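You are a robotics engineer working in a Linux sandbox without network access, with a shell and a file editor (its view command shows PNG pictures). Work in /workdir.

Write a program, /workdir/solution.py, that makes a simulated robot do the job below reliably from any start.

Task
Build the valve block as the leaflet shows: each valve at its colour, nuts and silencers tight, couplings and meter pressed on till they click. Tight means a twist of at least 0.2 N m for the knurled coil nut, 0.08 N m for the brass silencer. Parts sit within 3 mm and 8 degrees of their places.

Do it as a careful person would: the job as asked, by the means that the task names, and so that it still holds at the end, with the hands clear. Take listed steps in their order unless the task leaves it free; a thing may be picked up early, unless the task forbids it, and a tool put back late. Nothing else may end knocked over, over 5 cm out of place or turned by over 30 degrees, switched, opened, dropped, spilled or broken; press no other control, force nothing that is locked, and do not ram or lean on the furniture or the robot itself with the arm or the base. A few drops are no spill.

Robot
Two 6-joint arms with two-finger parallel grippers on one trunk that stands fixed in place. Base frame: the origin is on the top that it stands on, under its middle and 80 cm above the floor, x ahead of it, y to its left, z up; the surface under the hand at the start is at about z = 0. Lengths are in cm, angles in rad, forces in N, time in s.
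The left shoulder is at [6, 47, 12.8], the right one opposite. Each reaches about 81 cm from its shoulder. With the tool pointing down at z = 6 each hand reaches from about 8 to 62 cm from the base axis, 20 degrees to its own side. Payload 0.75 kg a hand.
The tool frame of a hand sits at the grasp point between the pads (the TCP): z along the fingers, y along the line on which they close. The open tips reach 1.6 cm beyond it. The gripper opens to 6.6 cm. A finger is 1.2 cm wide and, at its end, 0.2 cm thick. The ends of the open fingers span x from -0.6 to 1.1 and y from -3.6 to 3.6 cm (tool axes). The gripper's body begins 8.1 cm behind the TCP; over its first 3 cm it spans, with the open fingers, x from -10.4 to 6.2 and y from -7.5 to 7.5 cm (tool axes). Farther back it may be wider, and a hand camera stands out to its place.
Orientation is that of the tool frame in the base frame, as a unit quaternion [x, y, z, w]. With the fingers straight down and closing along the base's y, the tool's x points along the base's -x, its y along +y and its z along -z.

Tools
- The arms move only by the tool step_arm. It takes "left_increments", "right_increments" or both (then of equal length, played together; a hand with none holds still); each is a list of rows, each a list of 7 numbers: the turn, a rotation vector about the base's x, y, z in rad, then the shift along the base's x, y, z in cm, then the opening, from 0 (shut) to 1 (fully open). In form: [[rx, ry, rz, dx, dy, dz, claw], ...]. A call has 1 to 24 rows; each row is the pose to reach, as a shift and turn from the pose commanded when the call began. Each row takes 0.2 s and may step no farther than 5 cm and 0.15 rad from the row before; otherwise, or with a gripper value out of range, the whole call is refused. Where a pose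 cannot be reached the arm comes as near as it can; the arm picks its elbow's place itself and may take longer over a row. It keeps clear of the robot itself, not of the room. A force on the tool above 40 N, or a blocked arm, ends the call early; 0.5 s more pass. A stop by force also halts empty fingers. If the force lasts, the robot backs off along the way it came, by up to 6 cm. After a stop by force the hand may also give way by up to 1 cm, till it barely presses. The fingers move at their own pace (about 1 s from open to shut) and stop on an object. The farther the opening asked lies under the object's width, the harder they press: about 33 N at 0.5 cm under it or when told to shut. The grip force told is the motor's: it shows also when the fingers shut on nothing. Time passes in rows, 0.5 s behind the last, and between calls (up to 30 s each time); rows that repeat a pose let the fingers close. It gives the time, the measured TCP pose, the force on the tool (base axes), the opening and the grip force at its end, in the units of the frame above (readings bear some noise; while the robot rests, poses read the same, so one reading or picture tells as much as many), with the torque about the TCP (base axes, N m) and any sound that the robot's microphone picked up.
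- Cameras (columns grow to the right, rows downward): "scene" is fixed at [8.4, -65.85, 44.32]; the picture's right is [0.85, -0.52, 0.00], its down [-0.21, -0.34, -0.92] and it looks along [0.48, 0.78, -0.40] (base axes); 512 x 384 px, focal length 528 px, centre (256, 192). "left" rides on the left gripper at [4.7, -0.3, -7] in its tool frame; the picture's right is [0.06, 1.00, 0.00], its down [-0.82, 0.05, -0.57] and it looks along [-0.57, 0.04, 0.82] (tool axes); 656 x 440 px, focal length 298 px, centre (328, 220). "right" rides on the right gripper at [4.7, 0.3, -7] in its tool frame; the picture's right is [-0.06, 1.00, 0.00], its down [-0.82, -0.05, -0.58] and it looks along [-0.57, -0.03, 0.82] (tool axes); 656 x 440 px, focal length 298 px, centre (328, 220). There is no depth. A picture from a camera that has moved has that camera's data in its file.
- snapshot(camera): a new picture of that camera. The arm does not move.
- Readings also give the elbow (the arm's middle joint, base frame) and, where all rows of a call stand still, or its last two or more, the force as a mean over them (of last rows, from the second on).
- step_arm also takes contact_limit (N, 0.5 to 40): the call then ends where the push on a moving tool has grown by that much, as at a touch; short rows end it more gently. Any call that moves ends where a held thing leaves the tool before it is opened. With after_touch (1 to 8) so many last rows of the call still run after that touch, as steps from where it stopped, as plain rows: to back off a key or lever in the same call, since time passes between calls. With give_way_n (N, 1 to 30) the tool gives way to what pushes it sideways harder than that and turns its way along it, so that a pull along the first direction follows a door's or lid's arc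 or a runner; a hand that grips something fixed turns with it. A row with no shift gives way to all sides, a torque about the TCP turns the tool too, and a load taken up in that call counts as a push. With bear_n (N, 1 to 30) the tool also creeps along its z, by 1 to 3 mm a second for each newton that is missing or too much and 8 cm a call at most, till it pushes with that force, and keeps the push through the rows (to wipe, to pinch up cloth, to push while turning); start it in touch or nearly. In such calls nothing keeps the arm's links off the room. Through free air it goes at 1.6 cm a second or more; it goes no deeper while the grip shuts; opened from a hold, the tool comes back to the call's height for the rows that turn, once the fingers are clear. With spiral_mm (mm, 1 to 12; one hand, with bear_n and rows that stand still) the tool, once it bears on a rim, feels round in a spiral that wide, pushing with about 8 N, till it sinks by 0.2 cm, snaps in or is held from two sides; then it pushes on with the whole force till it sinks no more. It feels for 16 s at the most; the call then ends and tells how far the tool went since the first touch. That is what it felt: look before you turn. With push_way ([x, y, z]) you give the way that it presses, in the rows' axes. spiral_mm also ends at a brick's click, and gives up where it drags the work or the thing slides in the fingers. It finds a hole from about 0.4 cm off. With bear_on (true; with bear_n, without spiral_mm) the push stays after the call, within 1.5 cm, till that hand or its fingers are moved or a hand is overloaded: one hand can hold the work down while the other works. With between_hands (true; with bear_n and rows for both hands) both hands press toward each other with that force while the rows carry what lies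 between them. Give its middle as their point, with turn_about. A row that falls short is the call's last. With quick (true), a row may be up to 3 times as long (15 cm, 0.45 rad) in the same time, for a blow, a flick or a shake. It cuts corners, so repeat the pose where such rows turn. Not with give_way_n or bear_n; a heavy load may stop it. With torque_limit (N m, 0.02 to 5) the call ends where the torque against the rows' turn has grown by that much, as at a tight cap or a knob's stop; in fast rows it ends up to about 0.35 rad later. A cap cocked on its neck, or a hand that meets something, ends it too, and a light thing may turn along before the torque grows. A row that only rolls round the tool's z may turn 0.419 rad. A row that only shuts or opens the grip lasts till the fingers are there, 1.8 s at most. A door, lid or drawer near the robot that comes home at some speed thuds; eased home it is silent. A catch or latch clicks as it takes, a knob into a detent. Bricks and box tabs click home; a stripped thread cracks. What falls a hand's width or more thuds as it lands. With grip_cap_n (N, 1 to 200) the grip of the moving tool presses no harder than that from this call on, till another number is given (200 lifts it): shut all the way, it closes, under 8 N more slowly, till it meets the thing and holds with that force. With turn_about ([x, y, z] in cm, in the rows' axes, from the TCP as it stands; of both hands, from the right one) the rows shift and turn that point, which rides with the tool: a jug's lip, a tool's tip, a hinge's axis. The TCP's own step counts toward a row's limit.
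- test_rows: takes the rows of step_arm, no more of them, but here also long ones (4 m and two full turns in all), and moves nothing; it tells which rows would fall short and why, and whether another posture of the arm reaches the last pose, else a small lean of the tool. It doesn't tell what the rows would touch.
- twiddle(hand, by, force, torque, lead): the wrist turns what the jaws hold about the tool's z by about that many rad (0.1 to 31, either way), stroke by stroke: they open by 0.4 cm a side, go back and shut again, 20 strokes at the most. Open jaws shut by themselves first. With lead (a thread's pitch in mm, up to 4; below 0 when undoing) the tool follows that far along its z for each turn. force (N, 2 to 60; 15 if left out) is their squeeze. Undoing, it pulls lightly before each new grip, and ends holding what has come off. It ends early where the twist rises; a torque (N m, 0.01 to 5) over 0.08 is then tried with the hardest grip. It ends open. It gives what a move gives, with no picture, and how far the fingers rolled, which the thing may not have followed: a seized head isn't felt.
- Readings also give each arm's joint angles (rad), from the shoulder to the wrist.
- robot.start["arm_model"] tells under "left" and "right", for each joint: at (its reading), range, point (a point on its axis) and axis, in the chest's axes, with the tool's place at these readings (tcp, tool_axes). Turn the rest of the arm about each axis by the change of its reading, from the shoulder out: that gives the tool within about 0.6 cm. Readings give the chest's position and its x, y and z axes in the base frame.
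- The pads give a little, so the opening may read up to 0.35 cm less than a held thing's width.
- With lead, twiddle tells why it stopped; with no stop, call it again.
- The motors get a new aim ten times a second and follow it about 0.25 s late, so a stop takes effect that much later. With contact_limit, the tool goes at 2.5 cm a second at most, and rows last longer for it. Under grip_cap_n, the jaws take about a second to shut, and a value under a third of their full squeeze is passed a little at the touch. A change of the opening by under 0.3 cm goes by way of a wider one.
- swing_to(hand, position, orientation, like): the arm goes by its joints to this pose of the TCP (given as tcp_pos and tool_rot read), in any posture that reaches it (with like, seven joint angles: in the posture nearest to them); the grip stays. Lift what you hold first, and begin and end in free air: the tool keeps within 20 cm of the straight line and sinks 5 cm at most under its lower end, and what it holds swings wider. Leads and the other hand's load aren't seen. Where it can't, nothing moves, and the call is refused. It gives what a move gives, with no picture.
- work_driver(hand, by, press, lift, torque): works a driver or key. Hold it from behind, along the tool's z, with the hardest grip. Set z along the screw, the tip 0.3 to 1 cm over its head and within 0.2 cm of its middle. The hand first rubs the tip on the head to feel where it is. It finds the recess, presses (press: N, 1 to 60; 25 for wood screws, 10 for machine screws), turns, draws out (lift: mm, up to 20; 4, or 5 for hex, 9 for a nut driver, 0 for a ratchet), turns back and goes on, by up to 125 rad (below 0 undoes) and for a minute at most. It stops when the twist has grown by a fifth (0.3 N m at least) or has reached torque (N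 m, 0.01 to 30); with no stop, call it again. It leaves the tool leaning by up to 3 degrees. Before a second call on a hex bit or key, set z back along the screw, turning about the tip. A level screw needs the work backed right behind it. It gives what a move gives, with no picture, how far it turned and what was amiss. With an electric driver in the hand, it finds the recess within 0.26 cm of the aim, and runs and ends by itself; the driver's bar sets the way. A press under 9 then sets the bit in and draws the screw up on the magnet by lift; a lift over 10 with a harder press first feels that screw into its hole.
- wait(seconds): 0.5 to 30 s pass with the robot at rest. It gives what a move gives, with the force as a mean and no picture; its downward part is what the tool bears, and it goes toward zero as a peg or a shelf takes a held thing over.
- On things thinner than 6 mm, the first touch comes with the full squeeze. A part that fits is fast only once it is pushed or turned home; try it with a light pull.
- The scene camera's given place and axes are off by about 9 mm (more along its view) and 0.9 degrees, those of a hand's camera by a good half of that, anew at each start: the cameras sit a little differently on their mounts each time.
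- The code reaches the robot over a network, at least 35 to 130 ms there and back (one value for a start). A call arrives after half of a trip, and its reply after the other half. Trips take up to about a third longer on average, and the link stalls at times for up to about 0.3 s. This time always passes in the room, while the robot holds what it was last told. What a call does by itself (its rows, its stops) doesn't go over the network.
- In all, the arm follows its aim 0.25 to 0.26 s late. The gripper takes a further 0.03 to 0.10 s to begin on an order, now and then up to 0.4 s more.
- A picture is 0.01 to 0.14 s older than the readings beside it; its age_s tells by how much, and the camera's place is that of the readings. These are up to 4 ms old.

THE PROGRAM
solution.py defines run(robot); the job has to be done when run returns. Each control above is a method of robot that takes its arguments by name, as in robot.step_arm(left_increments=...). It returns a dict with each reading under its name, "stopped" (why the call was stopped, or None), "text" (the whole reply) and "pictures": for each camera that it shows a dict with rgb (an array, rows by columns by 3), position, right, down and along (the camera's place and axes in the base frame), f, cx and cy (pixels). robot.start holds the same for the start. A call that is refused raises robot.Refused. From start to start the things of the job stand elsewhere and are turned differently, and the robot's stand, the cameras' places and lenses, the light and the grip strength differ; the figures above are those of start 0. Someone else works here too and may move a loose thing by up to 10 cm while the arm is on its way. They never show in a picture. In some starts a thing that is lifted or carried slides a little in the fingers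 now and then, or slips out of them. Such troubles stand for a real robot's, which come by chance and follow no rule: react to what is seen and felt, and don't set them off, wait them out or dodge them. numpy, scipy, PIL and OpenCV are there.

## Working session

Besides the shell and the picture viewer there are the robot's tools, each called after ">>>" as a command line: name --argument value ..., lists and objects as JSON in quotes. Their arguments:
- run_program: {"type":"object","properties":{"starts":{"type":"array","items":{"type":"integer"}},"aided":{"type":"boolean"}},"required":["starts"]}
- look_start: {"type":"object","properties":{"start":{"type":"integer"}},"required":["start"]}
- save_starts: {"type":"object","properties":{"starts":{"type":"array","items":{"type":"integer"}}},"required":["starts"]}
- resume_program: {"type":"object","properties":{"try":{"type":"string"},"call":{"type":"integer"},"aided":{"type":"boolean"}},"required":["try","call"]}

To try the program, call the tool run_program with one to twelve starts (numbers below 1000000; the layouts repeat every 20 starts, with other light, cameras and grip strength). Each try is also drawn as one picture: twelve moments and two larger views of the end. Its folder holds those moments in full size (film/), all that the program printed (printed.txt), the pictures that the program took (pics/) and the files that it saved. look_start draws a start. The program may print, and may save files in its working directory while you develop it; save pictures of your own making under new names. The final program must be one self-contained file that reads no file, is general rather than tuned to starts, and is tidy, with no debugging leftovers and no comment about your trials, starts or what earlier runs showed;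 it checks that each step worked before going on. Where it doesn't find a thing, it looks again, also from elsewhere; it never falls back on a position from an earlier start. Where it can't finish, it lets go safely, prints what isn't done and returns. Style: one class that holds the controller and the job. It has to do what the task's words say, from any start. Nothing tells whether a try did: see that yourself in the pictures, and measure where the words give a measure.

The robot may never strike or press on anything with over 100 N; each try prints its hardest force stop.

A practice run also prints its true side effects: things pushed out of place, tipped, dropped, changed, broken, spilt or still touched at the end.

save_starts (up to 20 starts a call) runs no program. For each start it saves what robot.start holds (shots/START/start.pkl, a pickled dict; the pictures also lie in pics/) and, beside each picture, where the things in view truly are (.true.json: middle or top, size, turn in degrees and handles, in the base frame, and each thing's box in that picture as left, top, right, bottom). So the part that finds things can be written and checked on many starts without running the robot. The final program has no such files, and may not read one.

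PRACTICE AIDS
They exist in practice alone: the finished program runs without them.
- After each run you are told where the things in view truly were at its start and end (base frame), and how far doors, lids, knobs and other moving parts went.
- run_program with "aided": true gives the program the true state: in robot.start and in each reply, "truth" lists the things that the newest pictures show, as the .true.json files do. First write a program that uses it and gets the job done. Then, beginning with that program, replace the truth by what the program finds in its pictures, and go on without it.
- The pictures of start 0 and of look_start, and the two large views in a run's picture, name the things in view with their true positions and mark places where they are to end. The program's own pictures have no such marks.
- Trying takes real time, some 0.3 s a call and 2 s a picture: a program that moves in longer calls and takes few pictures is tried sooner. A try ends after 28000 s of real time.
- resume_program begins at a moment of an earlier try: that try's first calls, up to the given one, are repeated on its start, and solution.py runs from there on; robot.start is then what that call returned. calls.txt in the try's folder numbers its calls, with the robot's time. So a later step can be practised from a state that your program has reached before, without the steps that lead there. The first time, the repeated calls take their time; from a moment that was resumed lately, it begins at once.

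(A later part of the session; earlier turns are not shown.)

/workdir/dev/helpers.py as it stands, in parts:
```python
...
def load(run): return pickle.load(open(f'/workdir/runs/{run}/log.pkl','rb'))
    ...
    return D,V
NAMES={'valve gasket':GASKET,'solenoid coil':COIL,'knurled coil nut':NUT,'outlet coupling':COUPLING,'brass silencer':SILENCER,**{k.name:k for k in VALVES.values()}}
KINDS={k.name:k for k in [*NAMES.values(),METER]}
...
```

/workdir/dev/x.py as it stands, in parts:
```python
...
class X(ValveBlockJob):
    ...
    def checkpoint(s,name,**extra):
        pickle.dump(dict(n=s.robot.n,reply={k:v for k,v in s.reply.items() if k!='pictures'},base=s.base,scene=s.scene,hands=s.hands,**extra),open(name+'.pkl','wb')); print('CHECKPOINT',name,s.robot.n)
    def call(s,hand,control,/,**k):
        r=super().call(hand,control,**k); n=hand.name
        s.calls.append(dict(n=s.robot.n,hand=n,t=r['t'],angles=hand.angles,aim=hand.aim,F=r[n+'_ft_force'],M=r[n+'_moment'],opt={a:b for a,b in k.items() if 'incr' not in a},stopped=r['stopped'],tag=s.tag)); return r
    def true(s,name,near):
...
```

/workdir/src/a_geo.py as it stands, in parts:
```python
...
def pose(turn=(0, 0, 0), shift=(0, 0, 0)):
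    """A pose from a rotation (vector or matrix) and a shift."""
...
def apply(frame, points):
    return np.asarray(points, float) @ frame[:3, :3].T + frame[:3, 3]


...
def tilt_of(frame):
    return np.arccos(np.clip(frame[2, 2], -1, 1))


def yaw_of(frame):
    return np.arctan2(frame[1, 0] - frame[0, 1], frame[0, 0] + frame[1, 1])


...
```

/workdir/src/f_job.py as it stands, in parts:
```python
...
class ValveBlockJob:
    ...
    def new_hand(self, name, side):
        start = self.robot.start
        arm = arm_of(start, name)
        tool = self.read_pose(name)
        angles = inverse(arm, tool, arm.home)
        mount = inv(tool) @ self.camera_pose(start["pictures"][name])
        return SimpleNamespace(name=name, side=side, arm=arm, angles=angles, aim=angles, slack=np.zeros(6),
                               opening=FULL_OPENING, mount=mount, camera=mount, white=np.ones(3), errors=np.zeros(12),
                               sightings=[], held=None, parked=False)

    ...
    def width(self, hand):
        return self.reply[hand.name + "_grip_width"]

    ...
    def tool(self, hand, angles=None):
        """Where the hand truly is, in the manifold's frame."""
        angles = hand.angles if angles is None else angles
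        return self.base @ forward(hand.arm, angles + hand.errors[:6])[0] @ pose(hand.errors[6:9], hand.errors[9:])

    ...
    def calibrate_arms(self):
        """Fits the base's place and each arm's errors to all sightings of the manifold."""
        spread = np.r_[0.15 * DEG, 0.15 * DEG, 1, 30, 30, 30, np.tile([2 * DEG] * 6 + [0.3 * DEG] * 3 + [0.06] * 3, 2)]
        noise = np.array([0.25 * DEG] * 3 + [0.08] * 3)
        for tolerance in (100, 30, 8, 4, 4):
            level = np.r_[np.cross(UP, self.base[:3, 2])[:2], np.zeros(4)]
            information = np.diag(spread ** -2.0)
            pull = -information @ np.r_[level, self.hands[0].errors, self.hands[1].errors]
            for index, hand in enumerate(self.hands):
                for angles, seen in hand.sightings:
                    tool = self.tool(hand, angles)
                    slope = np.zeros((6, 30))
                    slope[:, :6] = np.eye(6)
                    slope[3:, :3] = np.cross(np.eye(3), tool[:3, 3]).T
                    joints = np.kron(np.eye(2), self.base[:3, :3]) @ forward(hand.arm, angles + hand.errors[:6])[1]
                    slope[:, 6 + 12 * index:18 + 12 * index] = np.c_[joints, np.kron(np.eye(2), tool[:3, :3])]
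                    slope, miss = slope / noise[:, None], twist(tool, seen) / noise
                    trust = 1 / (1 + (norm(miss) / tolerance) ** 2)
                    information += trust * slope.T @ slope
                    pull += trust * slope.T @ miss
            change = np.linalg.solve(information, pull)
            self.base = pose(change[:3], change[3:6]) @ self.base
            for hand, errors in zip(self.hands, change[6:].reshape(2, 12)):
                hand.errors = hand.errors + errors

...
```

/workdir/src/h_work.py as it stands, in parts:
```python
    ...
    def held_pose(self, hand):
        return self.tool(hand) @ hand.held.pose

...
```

```bash
cd /workdir; cat > dev/wrap.py <<'E'


# ================================================================ development wrapper
import pickle, time, traceback, os
np.set_printoptions(precision=2, suppress=True, linewidth=220)
ALL_KINDS = {k.name: k for k in [GASKET, *VALVES.values(), COIL, NUT, COUPLING, SILENCER, METER]}
class Pk(pickle.Pickler):
    def persistent_id(p, o):
        if isinstance(o, SimpleNamespace) and any(o is k for k in ALL_KINDS.values()): return ('kind', o.name)
        if isinstance(o, Shape): return ('shape', tuple(o))
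        if isinstance(o, Seat): return ('seat', o.kind.name, o.place)
class Up(pickle.Unpickler):
    def persistent_load(p, i):
        return ALL_KINDS[i[1]] if i[0] == 'kind' else Shape(*i[1]) if i[0] == 'shape' else next(s for s in SEATS if s.kind.name == i[1] and s.place == i[2])
class Proxy:
    def __init__(p, robot): p.robot = robot; p.start = robot.start; p.Refused = robot.Refused; p.n = 0; p.last = robot.start; p.t = 0
    def __getattr__(p, name):
        def f(**k):
            p.n += 1
            r = getattr(p.robot, name)(**k); p.last = r; p.t = r.get('t', p.t); return r
        return f
def brief(o):
    if isinstance(o, np.ndarray):
        if o.shape == (4, 4):
            f = o @ pose((0, np.pi, 0)) if o[2, 2] < -.5 else o
            return f"<{o[0,3]:.2f} {o[1,3]:.2f} {o[2,3]:.2f} y{yaw_of(f)/DEG:.0f} t{tilt_of(f)/DEG:.1f}>"
        return str(o) if o.size < 7 else f'arr{o.shape}'
    if isinstance(o, Seat): return f'{o.kind.name}@{o.place}'
    if isinstance(o, (float, np.floating)): return f'{o:.2f}'
    if isinstance(o, (tuple, list)): return '(' + ', '.join(map(brief, o[:6])) + (')' if len(o) < 7 else f', ..{len(o)})')
    if isinstance(o, SimpleNamespace):
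        if hasattr(o, 'name'): return o.name
        if hasattr(o, 'image'): return f'view{getattr(o, "n", "")}'
        return '{' + ' '.join(f'{k}={brief(v)}' for k, v in vars(o).items() if k not in ('edges', 'information')) + '}'
    return str(o)
class Dev(ValveBlockJob):
    def __init__(s, robot, resume=None):
        s.out = open('trace.txt', 'w', buffering=1); s.depth = 0; s.log = []; s.stack = []; robot = Proxy(robot)
        super().__init__(robot) if not resume else None
        if resume:
            d = Up(open(resume, 'rb')).load(); robot.n = d.pop('n'); vars(s).update(d); s.robot = robot; s.resumed = True
    def say(s, *a): print(f'{s.robot.n:4d} {s.robot.t:6.1f} ' + ' ' * s.depth + ' '.join(map(str, a)), file=s.out)
    def checkpoint(s, name):
        d = {k: v for k, v in vars(s).items() if k not in ('robot', 'out', 'log', 'depth', 'stack')}
        d['reply'] = {k: v for k, v in s.reply.items() if k != 'pictures'}; d['n'] = s.robot.n
        Pk(open(name + '.pkl', 'wb')).dump(d); s.say('CHECKPOINT', name, s.robot.n)
    def calibrate(s):
        return [] if getattr(s, 'resumed', False) else super().calibrate()
    def take_stock(s, views):
        if not views: return
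        super().take_stock(views)
        for p in s.loose: s.say('   stock', p.kind.name, brief(s.base @ p.place), brief(p.merit), p.level)
    def fill(s, seat):
        s.checkpoint(f'c{len(SEATS) - len(s.seats)}'); s.save()
        if len(SEATS) - len(s.seats) >= STOP_AT: return False
        return super().fill(seat)
    def step(s, hand, rows, **o):
        try: return super().step(hand, rows, **o)
        finally:
            r = s.reply; n = hand.name
            extra = [l for l in r['text'].split('\n') if not l.startswith(('left', 'right', 'chest', 't:', 'stopped'))]
            s.say('step', n[0], len(rows), o or '', brief(s.tool(hand)), 'F', r[n + '_ft_force'], 'Mz', r[n + '_moment'][2], 'w', r[n + '_grip_width'], 'q6 %.2f/%.2f' % (hand.angles[5], hand.aim[5]), r['stopped'] or '', extra or '')
    def look(s, hand):
        v = super().look(hand); v.n = s.robot.n
        T = s.robot.last.get('truth')
        s.log.append(dict(n=v.n, hand=hand.name, focal=v.focal, centre=v.centre, angles=v.angles, width=v.width, tool=v.tool, camera=v.camera, eye=hand.camera, white=hand.white, base=s.base.copy(), truth=T, tag='/'.join(s.stack[-2:]), left=len(s.seats), held=hand.held and (hand.held.kind.name, hand.held.pose)))
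        return v
    def watch(s, hand, search=False):
        b = s.base.copy(); t = s.tool(hand); r = super().watch(hand, search); P = s.held_pose(hand)
        s.say('  held', brief(hand.held.pose), 'part at', brief(P), 'drift', (s.tool(hand) - t)[:3, 3], s.true(hand.held.kind, P)); return r
    def true(s, kind, P):
        c = apply(inv(s.base) @ P, kind.middle); key = {'nut': 'nut', 'coil': 'solenoid coil'}.get(kind.name, kind.name)
        T = [t for t in s.robot.last.get('truth') or [] if key in t['name']]
        if not T: return ''
        t = min(T, key=lambda t: norm(t['centre'] - c)); return f"TRUE {t['centre']} y{t['yaw']} t{t['tilt']} foot {t['foot_top_z'][0] - 4.5:.2f}"
    def save(s):
        pickle.dump(dict(views=s.log, start={k: v for k, v in s.robot.start.items() if k != 'pictures'}), open('views.pkl', 'wb'))
def traced(name):
    inner = getattr(Dev, name)
    def f(s, *a, **k):
        s.say('>', name, *map(brief, a)); s.depth += 1; s.stack.append(name); t = time.process_time()
        try:
            r = inner(s, *a, **k); t = time.process_time() - t
            if r is not None: s.say('=', name, brief(r), f'[{t:.1f}s]' if t > 1 else '')
            return r
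        except Exception as e: s.say('!', name, repr(e)); raise
        finally: s.depth -= 1; s.stack.pop()
    setattr(Dev, name, f)
for _n in TRACED:
    if hasattr(Dev, _n): traced(_n)
def run(robot):
    s = Dev(robot, RESUME)
    try: s.run()
    except Exception: traceback.print_exc(); s.say(traceback.format_exc())
    finally: s.save(); print('calls', s.robot.n, 't', s.robot.t, 'cpu', round(time.process_time()))
E
cat > mk.sh <<'E'
#!/bin/bash
# usage: mk.sh [resume.pkl] [stop_at]
cd /workdir
{ cat src/*.py
  echo; echo "RESUME = $( [ -n "$1" ] && [ "$1" != - ] && echo "'/workdir/runs/$1.pkl'" || echo None )"
  echo "STOP_AT = ${2:-99}"
  echo "TRACED = 'calibrate take_stock search choose look_again sight_part plan_grip plan_rest close_in pick watch release put_down refind_manifold align start_on_peg slide_home press_home regrip wind_back tighten screw_home inspect return_to bring fill let_go park'.split()"
  cat dev/wrap.py; } > solution.py
python -c "import ast;ast.parse(open('/workdir/solution.py').read())"
E
chmod +x mk.sh; ./mk.sh
```

```text
(no output)
```

>>> run_program --starts '[0]' --aided true

```text
start 0: the program ran to its end; ended at 1690 s after 1056 calls; force stops 0; side effects: none; picture: runs/016_start0/film.png
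truly, at the start (base frame, cm): valve gasket middle [47.1, 31.0, 3.3], turned -90.0 degrees; blue valve middle [33.6, 24.0, 3.6], turned -90.0 degrees; solenoid coil middle [25.2, 15.6, 3.6], turned -3.0 degrees; valve gasket middle [47.1, 24.5, 3.3], turned -90.0 degrees; yellow valve middle [46.2, 37.9, 2.7], turned 2.0 degrees; solenoid coil middle [55.5, 23.5, 2.7], turned 85.0 degrees; valve gasket middle [47.1, 18.0, 3.3], turned -90.0 degrees; red valve middle [31.2, 30.1, 3.6], turned -118.0 degrees; solenoid coil middle [56.4, 3.7, 2.7], turned 174.0 degrees; knurled coil nut middle [55.1, -3.0, 2.1], turned 32.0 degrees; outlet coupling middle [42.3, -1.2, 3.6], turned 26.0 degrees; knurled coil nut middle [52.2, -16.5, 2.1], turned -11.0 degrees; outlet coupling middle [43.3, -13.8, 3.6], turned -4.0 degrees; knurled coil nut middle [52.6, -21.2, 2.1], turned -89.0 degrees; outlet coupling middle [40.0, -22.1, 3.6], turned -90.0 degrees; brass silencer middle [33.5, -17.8, 3.8], turned 98.0 degrees
truly, at the end (base frame, cm): valve gasket middle [34.8, 11.3, 4.8], turned -87.0 degrees; blue valve middle [34.7, 11.3, 6.4], turned -87.0 degrees; solenoid coil middle [34.7, 11.3, 9.0], turned 14.0 degrees; valve gasket middle [34.8, 5.3, 4.8], turned -89.0 degrees; yellow valve middle [34.8, 5.3, 6.4], turned -88.0 degrees; solenoid coil middle [34.7, 5.3, 9.0], turned 102.0 degrees; valve gasket middle [34.8, -0.7, 4.8], turned -90.0 degrees; red valve middle [34.8, -0.7, 6.4], turned -90.0 degrees; solenoid coil middle [34.8, -0.7, 9.0], turned 173.0 degrees; knurled coil nut middle [33.5, 8.3, 5.2], turned -11.0 degrees; outlet coupling middle [42.1, -1.0, 3.6], turned 26.0 degrees; knurled coil nut middle [31.7, 17.8, 5.2], turned 40.0 degrees;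 outlet coupling middle [43.1, -13.6, 3.6], turned -4.0 degrees; knurled coil nut middle [32.4, 14.0, 5.2], turned -120.0 degrees; outlet coupling middle [39.8, -21.9, 3.6], turned -90.0 degrees; brass silencer middle [33.3, -17.6, 3.8], turned 98.0 degrees
gasket fitted
gasket fitted
gasket fitted
blue valve fitted
red valve fitted
yellow valve fitted
coil fitted
coil: the pictures don't agree on how it lies
coil: it isn't to be seen on its peg
coil fitted
coil fitted
nut: it isn't between the fingers
nut: it isn't between the fingers
nut: it isn't between the fingers
nut: it isn't in sight
nut: it isn't in sight
nut: it isn't in sight
nut: it isn't in sight
Not done: nut, nut, nut, coupling, coupling, coupling, silencer, silencer, meter
calls 1056 t 1689.5 cpu 337
```

```bash
cd /workdir; grep -n CHECKPOINT runs/016_start0/trace.txt; awk '/CHECKPOINT c0/,/CHECKPOINT c1 /' runs/016_start0/trace.txt | cut -c1-230; grep stock runs/016_start0/trace.txt | head -22
```

```text
251:  47   58.6  CHECKPOINT c0 47
316:  75  111.5  CHECKPOINT c1 75
417: 125  192.4  CHECKPOINT c2 125
486: 156  246.1  CHECKPOINT c3 156
537: 178  290.4  CHECKPOINT c4 178
625: 217  348.0  CHECKPOINT c5 217
680: 242  386.6  CHECKPOINT c6 242
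731: 264  430.8  CHECKPOINT c7 264
888: 335  527.8  CHECKPOINT c8 335
940: 357  576.6  CHECKPOINT c9 357
  47   58.6  CHECKPOINT c0 47
  47   58.6  > bring gasket@(0, 6.0, 0)
  47   58.6   > pick gasket@(0, 6.0, 0)
  47   58.6    > choose gasket@(0, 6.0, 0)
  47   58.6     = choose {kind=gasket place=<47.29 31.35 3.17 y0 t0.0> level=-1.50 stands=True merit=0.88} 
  47   58.6    > plan_grip {kind=gasket place=<47.29 31.35 3.17 y0 t0.0> level=-1.50 stands=True merit=0.88} gasket@(0, 6.0, 0)
  47   58.6     = plan_grip {cost=0.71 hand=left grip=<0.30 0.00 1.40 y0 t0.0> direct=True width=3.20 opening=5.20} 
  48   77.2    step l 19  <12.20 26.08 5.25 y-0 t1.1> F [0.5, 0.3, 2.8] Mz 0.05 w 5.2 q6 0.34/0.34  
  48   77.2    > look_again left {kind=gasket place=<47.29 31.35 3.17 y0 t0.0> level=-1.50 stands=True merit=0.88}
  49   77.2     > sight_part view49 gasket [12.11 25.99 -1.2 ] 2.80 ({kind=gasket place=<47.38 18.39 3.16 y1 t0.0> level=-1.50 stands=True merit=0.91}, {kind=blue valve place=<33.70 24.20 2.47 y0 t0.0> level=-2.20 stands=True meri
  49   77.2      = sight_part {pose=<12.02 26.06 -1.41 y0 t0.5> score=0.91 count=136.00 level=-1.50 merit=0.91} 
  49   77.2    > plan_grip {kind=gasket place=<47.20 31.41 3.17 y1 t0.0> level=-1.50 stands=True merit=0.91} gasket@(0, 6.0, 0)
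  49   77.2     = plan_grip {cost=0.74 hand=left grip=<0.30 0.00 1.40 y0 t0.0> direct=True width=3.20 opening=5.20} 
  50   78.7    step l 3  <12.12 25.99 2.35 y-0 t0.1> F [1.1, -0.9, 3.3] Mz 0.0 w 5.2 q6 0.34/0.35  
  51   80.1    step l 4  <12.36 25.96 -0.09 y0 t0.2> F [-0.1, -1.1, 4.2] Mz 0.04 w 5.2 q6 0.35/0.35  
  51   80.1    > close_in left gasket <12.02 26.06 -1.50 y0 t0.0> -1.50 <0.30 0.00 1.40 y0 t0.0> 3.20
  53   81.5     step l 1  <12.39 26.06 -0.14 y-0 t0.1> F [3.2, -1.0, 7.9] Mz 0.05 w 3.07 q6 0.34/0.35  
  53   81.5     = close_in {kind=gasket pose=<0.32 0.00 1.41 y0 t0.0> width=3.07} 
  54   83.3    step l 6  <12.32 26.12 3.97 y0 t0.5> F [1.2, -0.2, -5.8] Mz 0.04 w 3.07 q6 0.34/0.35  
  54   83.3    = pick (left, True) 
  54   83.3   > start_on_peg left gasket@(0, 6.0, 0)
  55   86.2    step l 11  <0.33 6.15 10.40 y0 t0.3> F [-7.4, 8.4, -2.2] Mz -0.04 w 3.07 q6 0.86/0.87  
  55   86.2    > watch left
  56   86.2       held <0.39 -0.00 1.29 y-0 t0.7> part at <0.02 6.13 9.08 y0 t0.3> drift [ 0.07 -0.01 -0.02] TRUE [35.1, 11.1, 13.9] y-90.0 t0 foot 9.10
  56   86.2     = watch (view56, True) 
  57   87.2    step l 1  <0.50 5.88 10.26 y-0 t0.9> F [1.5, -0.9, 2.9] Mz 0.05 w 3.07 q6 0.86/0.86  
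  58   88.4    step l 3  <0.25 5.85 9.08 y-0 t1.0> F [1.0, -0.4, 3.3] Mz 0.01 w 3.07 q6 0.86/0.86  
  58   88.4    > align left <0.00 6.00 7.42 y0 t0.0>
  59   89.3     step l 1  <0.26 5.89 8.83 y-0 t0.7> F [0.1, -0.2, 2.8] Mz 0.04 w 3.07 q6 0.86/0.86  
  60   90.1     step l 1  <0.21 5.97 8.47 y-0 t0.6> F [2.5, -2.4, 3.3] Mz 0.09 w 3.07 q6 0.86/0.86  
  61   90.9     step l 1  <0.31 6.06 8.49 y-0 t0.7> F [-6.6, 7.3, -2.4] Mz 0.02 w 3.07 q6 0.86/0.86  
  61   90.9     > watch left
  62   90.9        held <0.38 -0.00 1.29 y-0 t0.7> part at <-0.01 6.07 7.20 y-0 t0.1> drift [0.05 0.01 0.01] TRUE [35.0, 11.0, 12.0] y-90.0 t1 foot 7.20
  62   90.9      = watch (view62, True) 
  63   94.5    step l 2 {'bear_n': 6, 'spiral_mm': 4} <0.43 5.92 7.03 y-0 t0.6> F [5.4, -6.0, 6.1] Mz 0.0 w 3.07 q6 0.86/0.86 stopped in row 2 (left hand): it sank and bears again, or is held from two sides; the commanded pose is 
  63   94.5    > watch left
  64   94.5       held <0.39 -0.00 1.29 y-0 t0.7> part at <0.07 5.96 5.76 y-0 t0.4> drift [0.01 0.04 0.02] TRUE [35.1, 10.9, 10.6] y-90.0 t1 foot 5.80
  64   94.5     = watch (view64, True) 
  64   94.5    = start_on_peg True 
  64   94.5   = bring left 
  64   94.5  > slide_home left gasket@(0, 6.0, 0)
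  65   97.7   step l 12  <0.52 6.00 1.72 y0 t1.5> F [2.7, -2.8, 3.9] Mz -0.02 w 3.01 q6 0.87/0.87  
  65   97.7   > watch left
  66   97.7      held <0.52 0.00 0.56 y1 t8.1> part at <0.02 6.00 1.09 y-1 t6.7> drift [ 0.01 -0.   -0.05] TRUE [35.1, 11.0, 6.0] y-91.0 t7 foot 0.90
  66   97.7    = watch (view66, True) 
  67  101.0   step l 12 {'bear_n': 5} <0.48 5.99 1.54 y1 t1.5> F [3.0, -2.0, 7.6] Mz 0.02 w 3.01 q6 0.88/0.87  
  67  101.0   > watch left
  68  101.0      held <0.52 0.00 0.56 y1 t8.1> part at <0.03 5.98 1.01 y-1 t6.6> drift [ 0.06 -0.    0.03] TRUE [35.1, 11.0, 5.9] y-90.0 t7 foot 0.80
  68  101.0    = watch (view68, True) 
  69  104.3   step l 12 {'bear_n': 5} <0.47 6.00 1.59 y1 t1.5> F [0.0, 1.7, 2.3] Mz -0.09 w 3.01 q6 0.89/0.88  
  69  104.3   > watch left
  70  104.3      held <0.52 -0.01 0.56 y2 t8.1> part at <0.02 5.97 1.03 y-0 t6.6> drift [0.06 0.   0.02] TRUE [35.0, 11.0, 5.9] y-90.0 t7 foot 0.80
  70  104.3    = watch (view70, True) 
  71  107.5   step l 12 {'bear_n': 5} <0.51 6.02 1.59 y1 t1.5> F [1.5, -0.7, 3.3] Mz -0.1 w 3.01 q6 0.89/0.89  
  71  107.5   > watch left
  72  107.5      held <0.53 -0.00 0.56 y2 t8.1> part at <0.05 6.00 1.04 y-0 t6.5> drift [0.04 0.   0.02] TRUE [35.0, 11.0, 5.9] y-90.0 t7 foot 0.80
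  72  107.5    = watch (view72, True) 
  72  107.5   = slide_home True 
  72  107.5  > release left
  73  109.2   step l 3  <0.33 5.86 1.61 y2 t1.5> F [-0.7, 0.3, 5.8] Mz -0.04 w 4.5 q6 0.91/0.89  
  74  111.5   step l 8  <0.06 6.08 6.02 y2 t0.6> F [1.1, -1.3, -4.9] Mz 0.03 w 4.51 q6 0.90/0.89  
  74  111.5  > inspect left gasket@(0, 6.0, 0)
  75  111.5   = inspect <0.00 6.01 0.06 y-0 t0.0> 
  75  111.5  = fill True [1.7s]
  75  111.5 > fill gasket@(0, -6.0, 0)
  75  111.5  CHECKPOINT c1 75
  47   58.6 > take_stock (view3, view5, view7, view9, view11, view13, ..22)
  47   58.6     stock gasket <12.07 13.03 -1.50 y0 t0.0> 0.91 -1.5
  47   58.6     stock blue valve <-1.55 18.98 -2.20 y-1 t0.0> 0.89 -2.2
  47   58.6     stock gasket <12.13 19.47 -1.50 y-0 t0.0> 0.88 -1.5
  47   58.6     stock gasket <12.11 25.99 -1.50 y-0 t0.0> 0.88 -1.5
  47   58.6     stock red valve <-3.86 25.10 -2.20 y-27 t0.0> 0.86 -2.2
  47   58.6     stock coupling <4.94 -27.16 -2.20 y1 t0.0> 0.85 -2.2
  47   58.6     stock yellow valve <11.22 32.91 -3.10 y92 t0.0> 0.83 -3.1
  47   58.6     stock coupling <8.27 -18.90 -2.20 y1 t0.0> 0.83 -2.2
  47   58.6     stock coupling <7.31 -6.22 -2.20 y0 t0.0> 0.78 -2.2
  47   58.6     stock meter <5.49 18.50 -2.20 y-0 t0.0> 0.77 -2.2
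  47   58.6     stock coil <20.62 18.46 -3.10 y3 t0.0> 0.71 -3.1
  47   58.6     stock nut <17.25 -21.59 -3.10 y1 t0.0> 0.70 -3.1
  47   58.6     stock nut <17.76 -26.16 -3.10 y-2 t0.0> 0.69 -3.1
  47   58.6     stock coil <-9.78 10.57 -2.20 y8 t0.0> 0.64 -2.2
  47   58.6     stock nut <20.22 -8.02 -3.10 y0 t0.0> 0.61 -3.1
  47   58.6     stock silencer <-1.52 -22.88 -2.20 y3 t0.0> 0.61 -2.2
  47   58.6     stock coil <21.51 -1.34 -3.10 y-4 t0.0> 0.59 -3.1
  47   58.6     stock silencer <1.66 -27.76 -2.20 y1 t0.0> 0.59 -2.2
 480  747.2      > take_stock (view457, view459, view461, view463, view465, view467, ..12)
 480  747.2          stock coupling <5.03 -27.22 -2.20 y-1 t0.0> 0.84 -2.2
 480  747.2          stock coupling <8.41 -18.92 -2.20 y-0 t0.0> 0.83 -2.2
```

View /workdir/runs/016_start0/film.png

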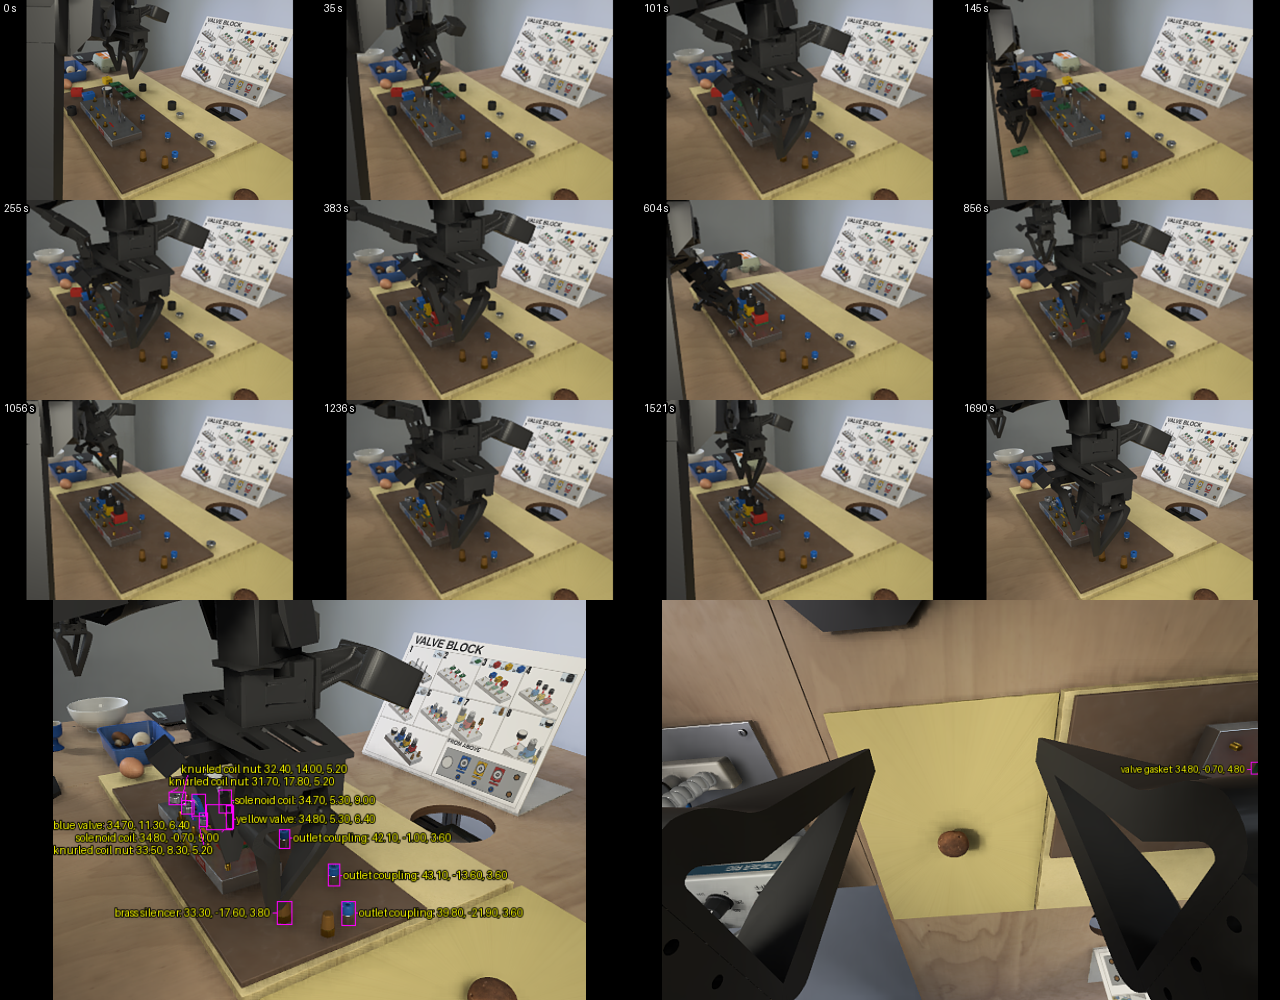

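```bash
cd /workdir/runs/016_start0; ls -l --time-style=full-iso . | cut -c24-; ls -l --time-style=full-iso pics | sed -n '2,3p;$p'; awk '/CHECKPOINT c9/,/let_go/' trace.txt | grep -v sight_part | cut -c1-210 | head -230
```

```text
t   60222 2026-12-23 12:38:53.159491072 +0000 c0.pkl
t   64706 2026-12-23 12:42:30.615481307 +0000 c1.pkl
t   69117 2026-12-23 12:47:46.166488492 +0000 c2.pkl
t   73514 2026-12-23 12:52:08.702417542 +0000 c3.pkl
t   80295 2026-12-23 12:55:25.709156179 +0000 c4.pkl
t   87080 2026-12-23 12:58:30.845246190 +0000 c5.pkl
t   93855 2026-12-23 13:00:44.714549845 +0000 c6.pkl
t   98885 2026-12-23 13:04:36.404479808 +0000 c7.pkl
t  103911 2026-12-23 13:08:58.951409976 +0000 c8.pkl
t  108931 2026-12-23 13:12:54.603399394 +0000 c9.pkl
t   22473 1970-01-01 00:00:00.000000000 +0000 calls.txt
t    4096 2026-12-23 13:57:25.059279466 +0000 film
t 1367010 1970-01-01 00:00:00.000000000 +0000 film.png
t   28672 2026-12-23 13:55:13.115240921 +0000 pics
t     519 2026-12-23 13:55:58.235283365 +0000 printed.txt
t   85426 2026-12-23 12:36:28.932041577 +0000 solution.py
t  384781 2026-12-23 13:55:58.215585294 +0000 trace.txt
t 1118660 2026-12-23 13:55:58.235283365 +0000 views.pkl
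-rw-r--r-- 1 agent agent    195 1970-01-01 00:00:00.000000000 +0000 000_left.json
-rw-r--r-- 1 agent agent 422558 1970-01-01 00:00:00.000000000 +0000 000_left.png
-rw-r--r-- 1 agent agent 410284 1970-01-01 00:00:00.000000000 +0000 999_left.png
 357  576.6  CHECKPOINT c9 357
 357  576.6  > bring nut@(0, 6.0, 5.8)
 357  576.6   > pick nut@(0, 6.0, 5.8)
 357  576.6    > choose nut@(0, 6.0, 5.8)
 357  576.6     = choose {kind=nut place=<55.73 -2.58 1.56 y1 t0.0> level=-3.10 stands=True merit=0.61} 
 357  576.6    > plan_grip {kind=nut place=<55.73 -2.58 1.56 y1 t0.0> level=-3.10 stands=True merit=0.61} nut@(0, 6.0, 5.8)
 357  576.6     = plan_grip {cost=4.66 hand=right grip=<-0.40 -0.23 1.89 y30 t30.0> direct=False width=2.60 opening=4.60} 
 357  576.6    > park left
 358  580.0     step l 12  <-13.67 32.79 21.66 y-1 t1.8> F [3.8, -2.6, 2.9] Mz 0.02 w 4.34 q6 0.52/0.48  
 359  584.1    step r 17  <16.92 -9.74 1.87 y31 t27.8> F [1.6, 0.5, 4.0] Mz -0.04 w 4.58 q6 0.33/0.36  
 359  584.1    > look_again right {kind=nut place=<55.73 -2.58 1.56 y1 t0.0> level=-3.10 stands=True merit=0.61}
 360  584.1    > plan_grip {kind=nut place=<55.57 -2.69 1.56 y-3 t0.0> level=-3.10 stands=True merit=0.62} nut@(0, 6.0, 5.8)
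 360  584.1     = plan_grip {cost=4.72 hand=right grip=<-0.40 -0.23 1.89 y30 t30.0> direct=False width=2.60 opening=4.60} 
 361  586.0    step r 3  <18.38 -9.41 -0.11 y26 t28.8> F [-10.2, -10.2, 0.1] Mz -0.06 w 4.58 q6 0.45/0.48  
 362  586.8    step r 1  <18.56 -9.07 0.45 y26 t29.5> F [-7.7, -6.8, -0.2] Mz -0.05 w 4.58 q6 0.45/0.48  
 363  587.6    step r 1  <18.54 -8.79 0.84 y27 t29.8> F [1.5, 0.2, -5.0] Mz 0.05 w 4.58 q6 0.44/0.47  
 364  589.0    step r 4  <19.83 -8.26 -1.12 y27 t30.5> F [-12.1, -10.9, 0.6] Mz -0.07 w 4.58 q6 0.44/0.46  
 364  589.0    > close_in right nut <20.22 -8.05 -3.10 y-4 t0.0> -3.10 <-0.40 -0.23 1.89 y30 t30.0> 2.60
 366  590.4     step r 1  <19.87 -8.18 -1.12 y27 t30.7> F [-8.3, -7.0, 2.1] Mz -0.02 w 2.46 q6 0.44/0.46  
 366  590.4     = close_in {kind=nut pose=<0.61 0.00 1.89 y30 t30.0> width=2.46} 
 367  592.2    step r 6  <20.00 -8.15 2.76 y26 t30.3> F [0.3, 1.5, -5.4] Mz 0.03 w 2.46 q6 0.42/0.43  
 367  592.2    = pick (right, False) 
 367  592.2   > put_down right nut@(0, 6.0, 5.8)
 367  592.2    > plan_rest right nut@(0, 6.0, 5.8)
 367  592.2     = plan_rest <-8.34 -5.43 -2.20 y-15 t0.0> 
 368  595.6    step r 13  <-6.83 -4.50 9.46 y15 t32.3> F [1.0, 2.2, 4.6] Mz -0.1 w 2.46 q6 1.28/1.29  
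 368  595.6    > watch right
 369  595.6       held <0.67 -0.01 1.89 y30 t30.0> part at <-6.50 -4.36 7.49 y-15 t2.6> drift [-0.08 -0.01 -0.02] TRUE [28.5, 0.5, 12.8] y20.0 t2 foot 7.50
 369  595.6     = watch (view369, True) 
 370  597.9    step r 7  <-8.75 -5.74 1.13 y15 t30.2> F [0.5, 1.8, 4.3] Mz -0.16 w 2.46 q6 1.43/1.44  
 371  598.8    step r 1  <-8.81 -5.76 0.90 y15 t30.1> F [-1.3, -5.2, 2.0] Mz 0.01 w 2.46 q6 1.43/1.43  
 372  599.6    step r 1  <-8.77 -5.66 0.88 y15 t30.2> F [-2.4, -9.6, -0.3] Mz 0.1 w 2.46 q6 1.43/1.43  
 373  600.8    step r 3  <-8.69 -5.32 -0.18 y15 t30.1> F [-1.3, -3.3, 3.2] Mz -0.04 w 2.46 q6 1.44/1.45  
 373  600.8    > release right
 374  602.2     step r 3  <-8.64 -5.33 -0.21 y15 t30.2> F [-0.8, -3.5, 2.4] Mz -0.02 w 3.97 q6 1.45/1.45  
 375  604.5     step r 8  <-8.59 -5.37 5.02 y15 t29.9> F [0.4, 0.6, -5.6] Mz 0.12 w 3.97 q6 1.35/1.35  
 375  604.5   > pick nut@(0, 6.0, 5.8)
 375  604.5    > choose nut@(0, 6.0, 5.8)
 375  604.5     = choose {kind=nut place=<27.09 -0.37 2.47 y-14 t0.0> level=-2.20 stands=True merit=1} 
 375  604.5    > plan_grip {kind=nut place=<27.09 -0.37 2.47 y-14 t0.0> level=-2.20 stands=True merit=1} nut@(0, 6.0, 5.8)
 375  604.5     = plan_grip {cost=0.08 hand=left grip=<0.05 0.00 2.00 y0 t0.0> direct=True width=2.60 opening=4.60} 
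 375  604.5    > park right
 376  608.6     step r 16  <-13.62 -42.66 21.82 y-0 t1.7> F [5.0, 3.5, 3.2] Mz -0.02 w 3.97 q6 0.55/0.56  
 377  612.4    step l 16  <-6.92 -4.88 4.95 y-15 t0.3> F [0.6, -0.7, 3.5] Mz -0.01 w 4.62 q6 0.85/0.84  
 377  612.4    > look_again left {kind=nut place=<27.09 -0.37 2.47 y-14 t0.0> level=-2.20 stands=True merit=1}
 378  612.4    > plan_grip {kind=nut place=<27.07 -0.17 2.46 y-2 t0.0> level=-2.20 stands=True merit=0.84} nut@(0, 6.0, 5.8)
 378  612.4     = plan_grip {cost=0.21 hand=left grip=<0.05 -0.01 2.00 y-15 t0.0> direct=True width=2.60 opening=4.60} 
 379  614.1    step l 3  <-8.21 -5.17 1.83 y-18 t0.5> F [1.5, -1.8, 3.4] Mz 0.0 w 4.62 q6 0.82/0.81  
 380  615.0    step l 1  <-8.30 -5.18 1.78 y-18 t0.6> F [4.3, -11.2, -0.8] Mz 0.04 w 4.62 q6 0.82/0.82  
 381  615.8    step l 1  <-8.36 -5.10 1.80 y-17 t0.7> F [5.0, -9.6, -3.0] Mz 0.01 w 4.62 q6 0.83/0.82  
 382  617.0    step l 3  <-8.29 -5.29 0.12 y-18 t0.5> F [0.1, -0.8, 4.0] Mz 0.0 w 4.62 q6 0.83/0.82  
 382  617.0    > close_in left nut <-8.36 -5.22 -2.20 y-3 t0.0> -2.20 <0.05 -0.01 2.00 y-15 t0.0> 2.60
 383  617.9     step l 1  <-8.32 -5.26 -0.16 y-18 t0.3> F [-2.0, 4.2, 1.5] Mz -0.03 w 4.62 q6 0.82/0.82  
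 385  619.2     step l 1  <-8.32 -5.27 -0.22 y-18 t0.1> F [-2.6, 6.6, 1.2] Mz -0.02 w 2.46 q6 0.82/0.82  
 385  619.2     = close_in {kind=nut pose=<0.06 0.00 2.05 y-15 t0.0> width=2.46} 
 386  621.1    step l 6  <-8.54 -5.12 3.66 y-18 t0.6> F [0.6, -1.7, -4.7] Mz -0.02 w 2.46 q6 0.82/0.82  
 386  621.1    = pick (left, True) 
 386  621.1   > start_on_peg left nut@(0, 6.0, 5.8)
 387  623.5    step l 8  <0.22 5.95 11.15 y0 t0.3> F [7.8, -9.8, 1.0] Mz -0.02 w 2.46 q6 0.86/0.86  
 387  623.5    > watch left
 388  623.5       held <-0.02 0.02 2.05 y-15 t0.0> part at <0.47 5.97 9.07 y15 t0.4> drift [ 0.22  0.   -0.03] TRUE [35.3, 10.8, 14.4] y39.0 t0 foot 9.10
 388  623.5     = watch (view388, True) 
 389  624.6    step l 1  <-0.09 5.76 10.95 y0 t0.2> F [8.3, -11.6, 0.3] Mz -0.02 w 2.46 q6 0.88/0.87  
 390  625.9    step l 3  <-0.13 6.12 9.68 y0 t0.1> F [2.7, -3.2, 2.5] Mz 0.01 w 2.46 q6 0.87/0.86  
 390  625.9    > align left <0.00 6.00 7.42 y15 t0.0>
 391  626.7     step l 1  <-0.10 6.09 9.66 y-0 t0.2> F [-1.4, 1.8, 1.5] Mz 0.03 w 2.46 q6 0.86/0.86  
 392  627.5     step l 1  <-0.08 6.08 9.57 y-0 t0.2> F [-2.8, 2.8, 1.5] Mz 0.02 w 2.46 q6 0.86/0.87  
 393  628.3     step l 1  <0.01 6.08 9.36 y0 t0.3> F [-6.8, 8.4, -1.3] Mz -0.01 w 2.46 q6 0.87/0.87  
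 393  628.3     > watch left
 394  628.3        held <-0.02 0.03 2.05 y-15 t0.0> part at <0.03 6.13 7.32 y15 t0.2> drift [0.   0.01 0.  ] TRUE [34.8, 10.9, 12.6] y39.0 t1 foot 7.40
 394  628.3      = watch (view394, True) 
 395  629.5     step l 1  <0.03 5.98 9.35 y0 t0.2> F [-2.1, 2.9, -0.2] Mz 0.0 w 2.46 q6 0.87/0.87  
 395  629.5     > watch left
 396  629.5        held <-0.02 0.02 2.07 y-15 t0.0> part at <0.11 6.03 7.30 y15 t0.2> drift [0.05 0.02 0.02] TRUE [34.9, 10.9, 12.6] y39.0 t0 foot 7.40
 396  629.5      = watch (view396, True) 
 397  638.1    step l 2 {'bear_n': 6, 'spiral_mm': 3} <0.00 6.12 8.44 y1 t1.5> F [-2.7, 1.7, -2.2] Mz 0.0 w 2.42 q6 0.88/0.88 stopped in row 2 (left hand): it sank and bears again, or is held from two sides; th
 397  638.1    > watch left
 398  638.1       held <-0.06 -0.02 2.07 y-15 t0.0> part at <0.15 5.99 6.37 y15 t1.6> drift [ 0.05 -0.07 -0.  ] TRUE [34.9, 10.9, 11.8] y43.0 t0 foot 6.50
 398  638.1     = watch (view398, True) 
 398  638.1    = start_on_peg True 
 398  638.1   = bring left [3.0s]
 398  638.1  > screw_home left nut@(0, 6.0, 5.8)
 399  639.4   step l 7 {'torque_limit': 0.15} <-0.31 5.96 8.44 y5 t1.1> F [-3.4, 2.2, -1.0] Mz 0.01 w 2.43 q6 0.97/0.97 stopped in row 3 (left hand): the torque grew by the amount asked; the commanded pose is n
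 399  639.4   > tighten left 0.20 0.04
 400  640.8    step l 4  <-0.30 5.92 8.44 y10 t1.2> F [-1.4, 0.1, -1.1] Mz -0.04 w 2.43 q6 1.04/1.06  
 401  642.2    step l 4  <-0.28 5.92 8.43 y15 t1.3> F [-2.8, 1.5, 0.4] Mz 0.0 w 2.43 q6 1.14/1.15  
 402  643.6    step l 4  <-0.23 5.87 8.41 y20 t1.5> F [2.1, -3.5, 1.0] Mz -0.02 w 2.43 q6 1.23/1.24  
 403  645.1    step l 4  <-0.23 5.86 8.42 y25 t1.7> F [-2.0, 0.6, 0.7] Mz -0.06 w 2.43 q6 1.32/1.33  
 404  646.5    step l 4  <-0.25 5.85 8.45 y30 t1.8> F [0.5, -1.4, 1.5] Mz -0.04 w 2.43 q6 1.41/1.42  
 405  647.9    step l 4  <-0.25 5.81 8.49 y35 t1.7> F [-4.8, 4.9, -3.4] Mz 0.0 w 2.43 q6 1.50/1.51  
 406  649.3    step l 4  <-0.24 5.79 8.54 y40 t1.9> F [-3.7, 4.2, -2.4] Mz 0.0 w 2.43 q6 1.59/1.60  
 407  650.8    step l 4  <-0.24 5.80 8.53 y46 t2.0> F [-0.9, 1.5, -0.7] Mz 0.02 w 2.43 q6 1.68/1.69  
 408  652.2    step l 4  <-0.24 5.79 8.53 y51 t2.2> F [0.9, -1.9, 0.0] Mz 0.02 w 2.43 q6 1.78/1.78  
 408  652.2    = tighten 0.00 
 408  652.2   > wind_back left nut@(0, 6.0, 5.8) 6.36
 409  653.2    step l 1  <-0.08 6.00 8.55 y51 t2.1> F [-3.6, 3.4, -1.8] Mz 0.0 w 4.03 q6 1.78/1.78  
 410  656.2    step l 12  <0.08 5.88 8.55 y146 t2.3> F [1.3, -1.2, 1.9] Mz 0.01 w 4.03 q6 -2.85/-2.85  
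 410  656.2    > regrip left nut@(0, 6.0, 5.8) <0.00 6.00 6.36 y0 t0.0> 2.56
 410  656.2     > close_in left nut <0.00 6.00 6.36 y0 t0.0> 6.36 <-0.04 0.03 2.00 y146 t0.0> 2.60
 411  657.1      step l 1  <0.09 6.11 7.57 y147 t1.7> F [8.7, -9.6, -0.1] Mz 0.01 w 4.03 q6 -2.86/-2.86  
 412  657.9      step l 1  <-0.09 5.94 8.09 y147 t0.3> F [5.9, -8.8, -0.6] Mz 0.0 w 4.03 q6 -2.86/-2.87  
 413  658.7      step l 1  <-0.09 5.95 8.25 y146 t0.1> F [6.5, -9.9, -0.1] Mz -0.07 w 4.03 q6 -2.87/-2.87  
 415  659.9      step l 1  <-0.05 6.02 8.33 y147 t0.3> F [7.0, -9.3, 0.6] Mz -0.04 w 2.46 q6 -2.87/-2.87  
 415  659.9      = close_in {kind=nut pose=<0.06 0.00 1.88 y146 t0.0> width=2.46} 
 416  664.5   step l 20 {'torque_limit': 0.15} <-0.21 6.26 9.01 y114 t1.9> F [-1.6, 1.8, -0.3] Mz -0.02 w 2.46 q6 2.85/2.85  
 416  664.5   > wind_back left nut@(0, 6.0, 5.8) 6.24
 417  665.5    step l 1  <-0.21 6.26 9.00 y114 t1.9> F [-1.1, 1.3, 0.0] Mz 0.0 w 3.97 q6 2.85/2.85  
 418  669.4    step l 15  <-0.15 6.15 9.16 y148 t1.0> F [-2.7, 3.9, -1.6] Mz 0.02 w 3.97 q6 -2.84/-2.85  
 418  669.4    > regrip left nut@(0, 6.0, 5.8) <0.00 6.00 6.24 y0 t0.0> 2.58
 418  669.4     > close_in left nut <0.00 6.00 6.24 y0 t0.0> 6.24 <-0.04 0.03 2.00 y148 t0.0> 2.60
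 419  670.2      step l 1  <-0.15 6.07 8.35 y148 t0.1> F [-5.1, 6.9, 0.2] Mz -0.01 w 3.97 q6 -2.84/-2.84  
 421  671.4      step l 1  <-0.08 6.03 8.27 y148 t0.2> F [-5.9, 8.7, 0.3] Mz 0.02 w 2.45 q6 -2.84/-2.84  
 421  671.4      = close_in {kind=nut pose=<0.10 -0.00 2.09 y148 t0.0> width=2.45} 
 422  672.5   step l 19 {'torque_limit': 0.15} <0.00 5.95 8.28 y158 t0.4> F [0.7, -2.5, 0.5] Mz 0.03 w 2.48 q6 -2.67/-2.67 stopped in row 3 (left hand): the torque grew by the amount asked; the commanded pose i
 422  672.5   > tighten left 0.20 0.04
 423  673.7    step l 3  <-0.01 5.94 8.27 y162 t0.2> F [1.6, 0.0, -0.1] Mz -0.03 w 2.48 q6 -2.59/-2.58  
 424  675.1    step l 3  <-0.00 5.94 8.27 y167 t0.3> F [0.4, 0.2, 0.8] Mz -0.04 w 2.48 q6 -2.50/-2.49  
 425  676.3    step l 3  <-0.02 5.97 8.28 y173 t0.5> F [-3.5, 5.5, 1.6] Mz 0.01 w 2.48 q6 -2.40/-2.40  
 426  677.6    step l 3  <-0.01 5.96 8.29 y177 t0.6> F [-2.6, 2.4, 0.6] Mz -0.01 w 2.48 q6 -2.32/-2.31  
 427  678.8    step l 3  <-0.01 5.96 8.28 y-177 t0.6> F [-2.7, 2.7, 0.7] Mz 0.01 w 2.48 q6 -2.22/-2.22  
 428  680.0    step l 3  <-0.01 5.96 8.29 y-172 t0.7> F [0.8, -0.5, 0.1] Mz 0.0 w 2.48 q6 -2.14/-2.13  
 429  681.2    step l 3  <-0.01 5.95 8.29 y-167 t0.8> F [-4.2, 3.5, -1.9] Mz -0.02 w 2.48 q6 -2.04/-2.04  
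 430  682.7    step l 4  <-0.02 6.02 8.48 y-162 t0.8> F [-4.1, 4.7, -1.5] Mz 0.0 w 2.48 q6 -1.95/-1.95  
 431  684.1    step l 4  <-0.01 6.02 8.48 y-157 t1.0> F [1.7, -2.0, 2.3] Mz 0.02 w 2.48 q6 -1.86/-1.86  
 431  684.1    = tighten 0.00 
 431  684.1   > wind_back left nut@(0, 6.0, 5.8) 6.22
 432  685.1    step l 1  <-0.04 6.01 8.47 y-157 t1.0> F [-1.8, 1.6, -0.1] Mz -0.07 w 3.98 q6 -1.86/-1.86  
 433  686.4    step l 3  <-0.04 5.96 8.10 y147 t0.2> F [1.4, -3.1, -1.5] Mz 0.0 w 3.98 q6 -2.85/-2.85  
 433  686.4    > regrip left nut@(0, 6.0, 5.8) <0.00 6.00 6.22 y0 t0.0> 2.57
 433  686.4     > close_in left nut <0.00 6.00 6.22 y0 t0.0> 6.22 <-0.04 0.03 2.00 y147 t0.0> 2.60
 435  687.5      step l 1  <-0.03 5.97 8.10 y147 t0.2> F [3.2, -4.3, 0.7] Mz 0.02 w 2.48 q6 -2.85/-2.85  
 435  687.5      = close_in {kind=nut pose=<-0.10 0.00 1.87 y147 t0.0> width=2.48} 
 436  692.3   step l 20 {'torque_limit': 0.15} <0.01 6.02 8.14 y113 t1.0> F [4.2, -3.4, 1.4] Mz -0.03 w 2.48 q6 2.83/2.85  
 436  692.3   > wind_back left nut@(0, 6.0, 5.8) 6.11
 437  693.3    step l 1  <0.02 6.00 8.14 y113 t1.0> F [3.2, -3.9, 1.7] Mz 0.0 w 3.98 q6 2.83/2.85  
 438  696.9    step l 15  <-0.04 5.87 7.62 y147 t0.9> F [8.2, -9.5, -0.8] Mz -0.02 w 3.98 q6 -2.85/-2.85  
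 438  696.9    > regrip left nut@(0, 6.0, 5.8) <0.00 6.00 6.11 y0 t0.0> 2.57
 438  696.9     > close_in left nut <0.00 6.00 6.11 y0 t0.0> 6.11 <-0.04 0.03 2.00 y147 t0.0> 2.60
 439  697.8      step l 1  <-0.06 5.92 7.78 y147 t0.2> F [7.6, -11.1, 0.4] Mz 0.03 w 3.98 q6 -2.85/-2.85  
 440  698.6      step l 1  <-0.02 6.00 8.01 y147 t0.1> F [8.3, -9.5, 0.2] Mz 0.0 w 3.98 q6 -2.86/-2.85  
 442  699.6      step l 1  <-0.21 6.11 7.99 y147 t0.0> F [8.3, -10.2, 0.6] Mz 0.0 w 3.98 q6 -2.85/-2.84  
 444  700.9      step l 1  <-0.23 6.15 8.00 y148 t0.5> F [7.8, -10.0, 1.2] Mz 0.02 w 2.46 q6 -2.84/-2.84  
 444  700.9      = close_in {kind=nut pose=<0.07 0.00 1.88 y147 t0.0> width=2.46} 
 445  705.3   step l 19 {'torque_limit': 0.15} <-0.31 5.96 8.58 y113 t1.2> F [5.9, -6.6, 0.4] Mz 0.03 w 2.46 q6 2.83/2.85  
 445  705.3   > wind_back left nut@(0, 6.0, 5.8) 6.00
 446  706.4    step l 1  <-0.37 6.10 8.41 y113 t1.0> F [5.6, -5.5, -0.5] Mz 0.02 w 3.97 q6 2.83/2.85  
 447  710.1    step l 15  <-0.32 6.07 8.12 y147 t0.5> F [6.2, -8.4, -0.9] Mz 0.01 w 3.97 q6 -2.85/-2.85  
 447  710.1    > regrip left nut@(0, 6.0, 5.8) <0.00 6.00 6.00 y0 t0.0> 2.56
 447  710.1     > close_in left nut <0.00 6.00 6.00 y0 t0.0> 6.00 <-0.04 0.03 2.00 y147 t0.0> 2.60
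 448  710.9      step l 1  <-0.27 6.23 8.07 y147 t0.3> F [-2.2, 3.0, -0.7] Mz -0.02 w 3.97 q6 -2.86/-2.86  
 449  711.7      step l 1  <-0.13 6.07 8.00 y147 t0.1> F [-5.8, 7.9, -1.5] Mz -0.01 w 3.97 q6 -2.86/-2.86  
 450  711.7      ! close_in Setback("it isn't between the fingers")
 450  711.7     ! regrip Setback("it isn't between the fingers")
 450  711.7    ! wind_back Setback("it isn't between the fingers")
 450  711.7   ! screw_home Setback("it isn't between the fingers")
 450  711.7  > let_go nut@(0, 6.0, 5.8) True
```

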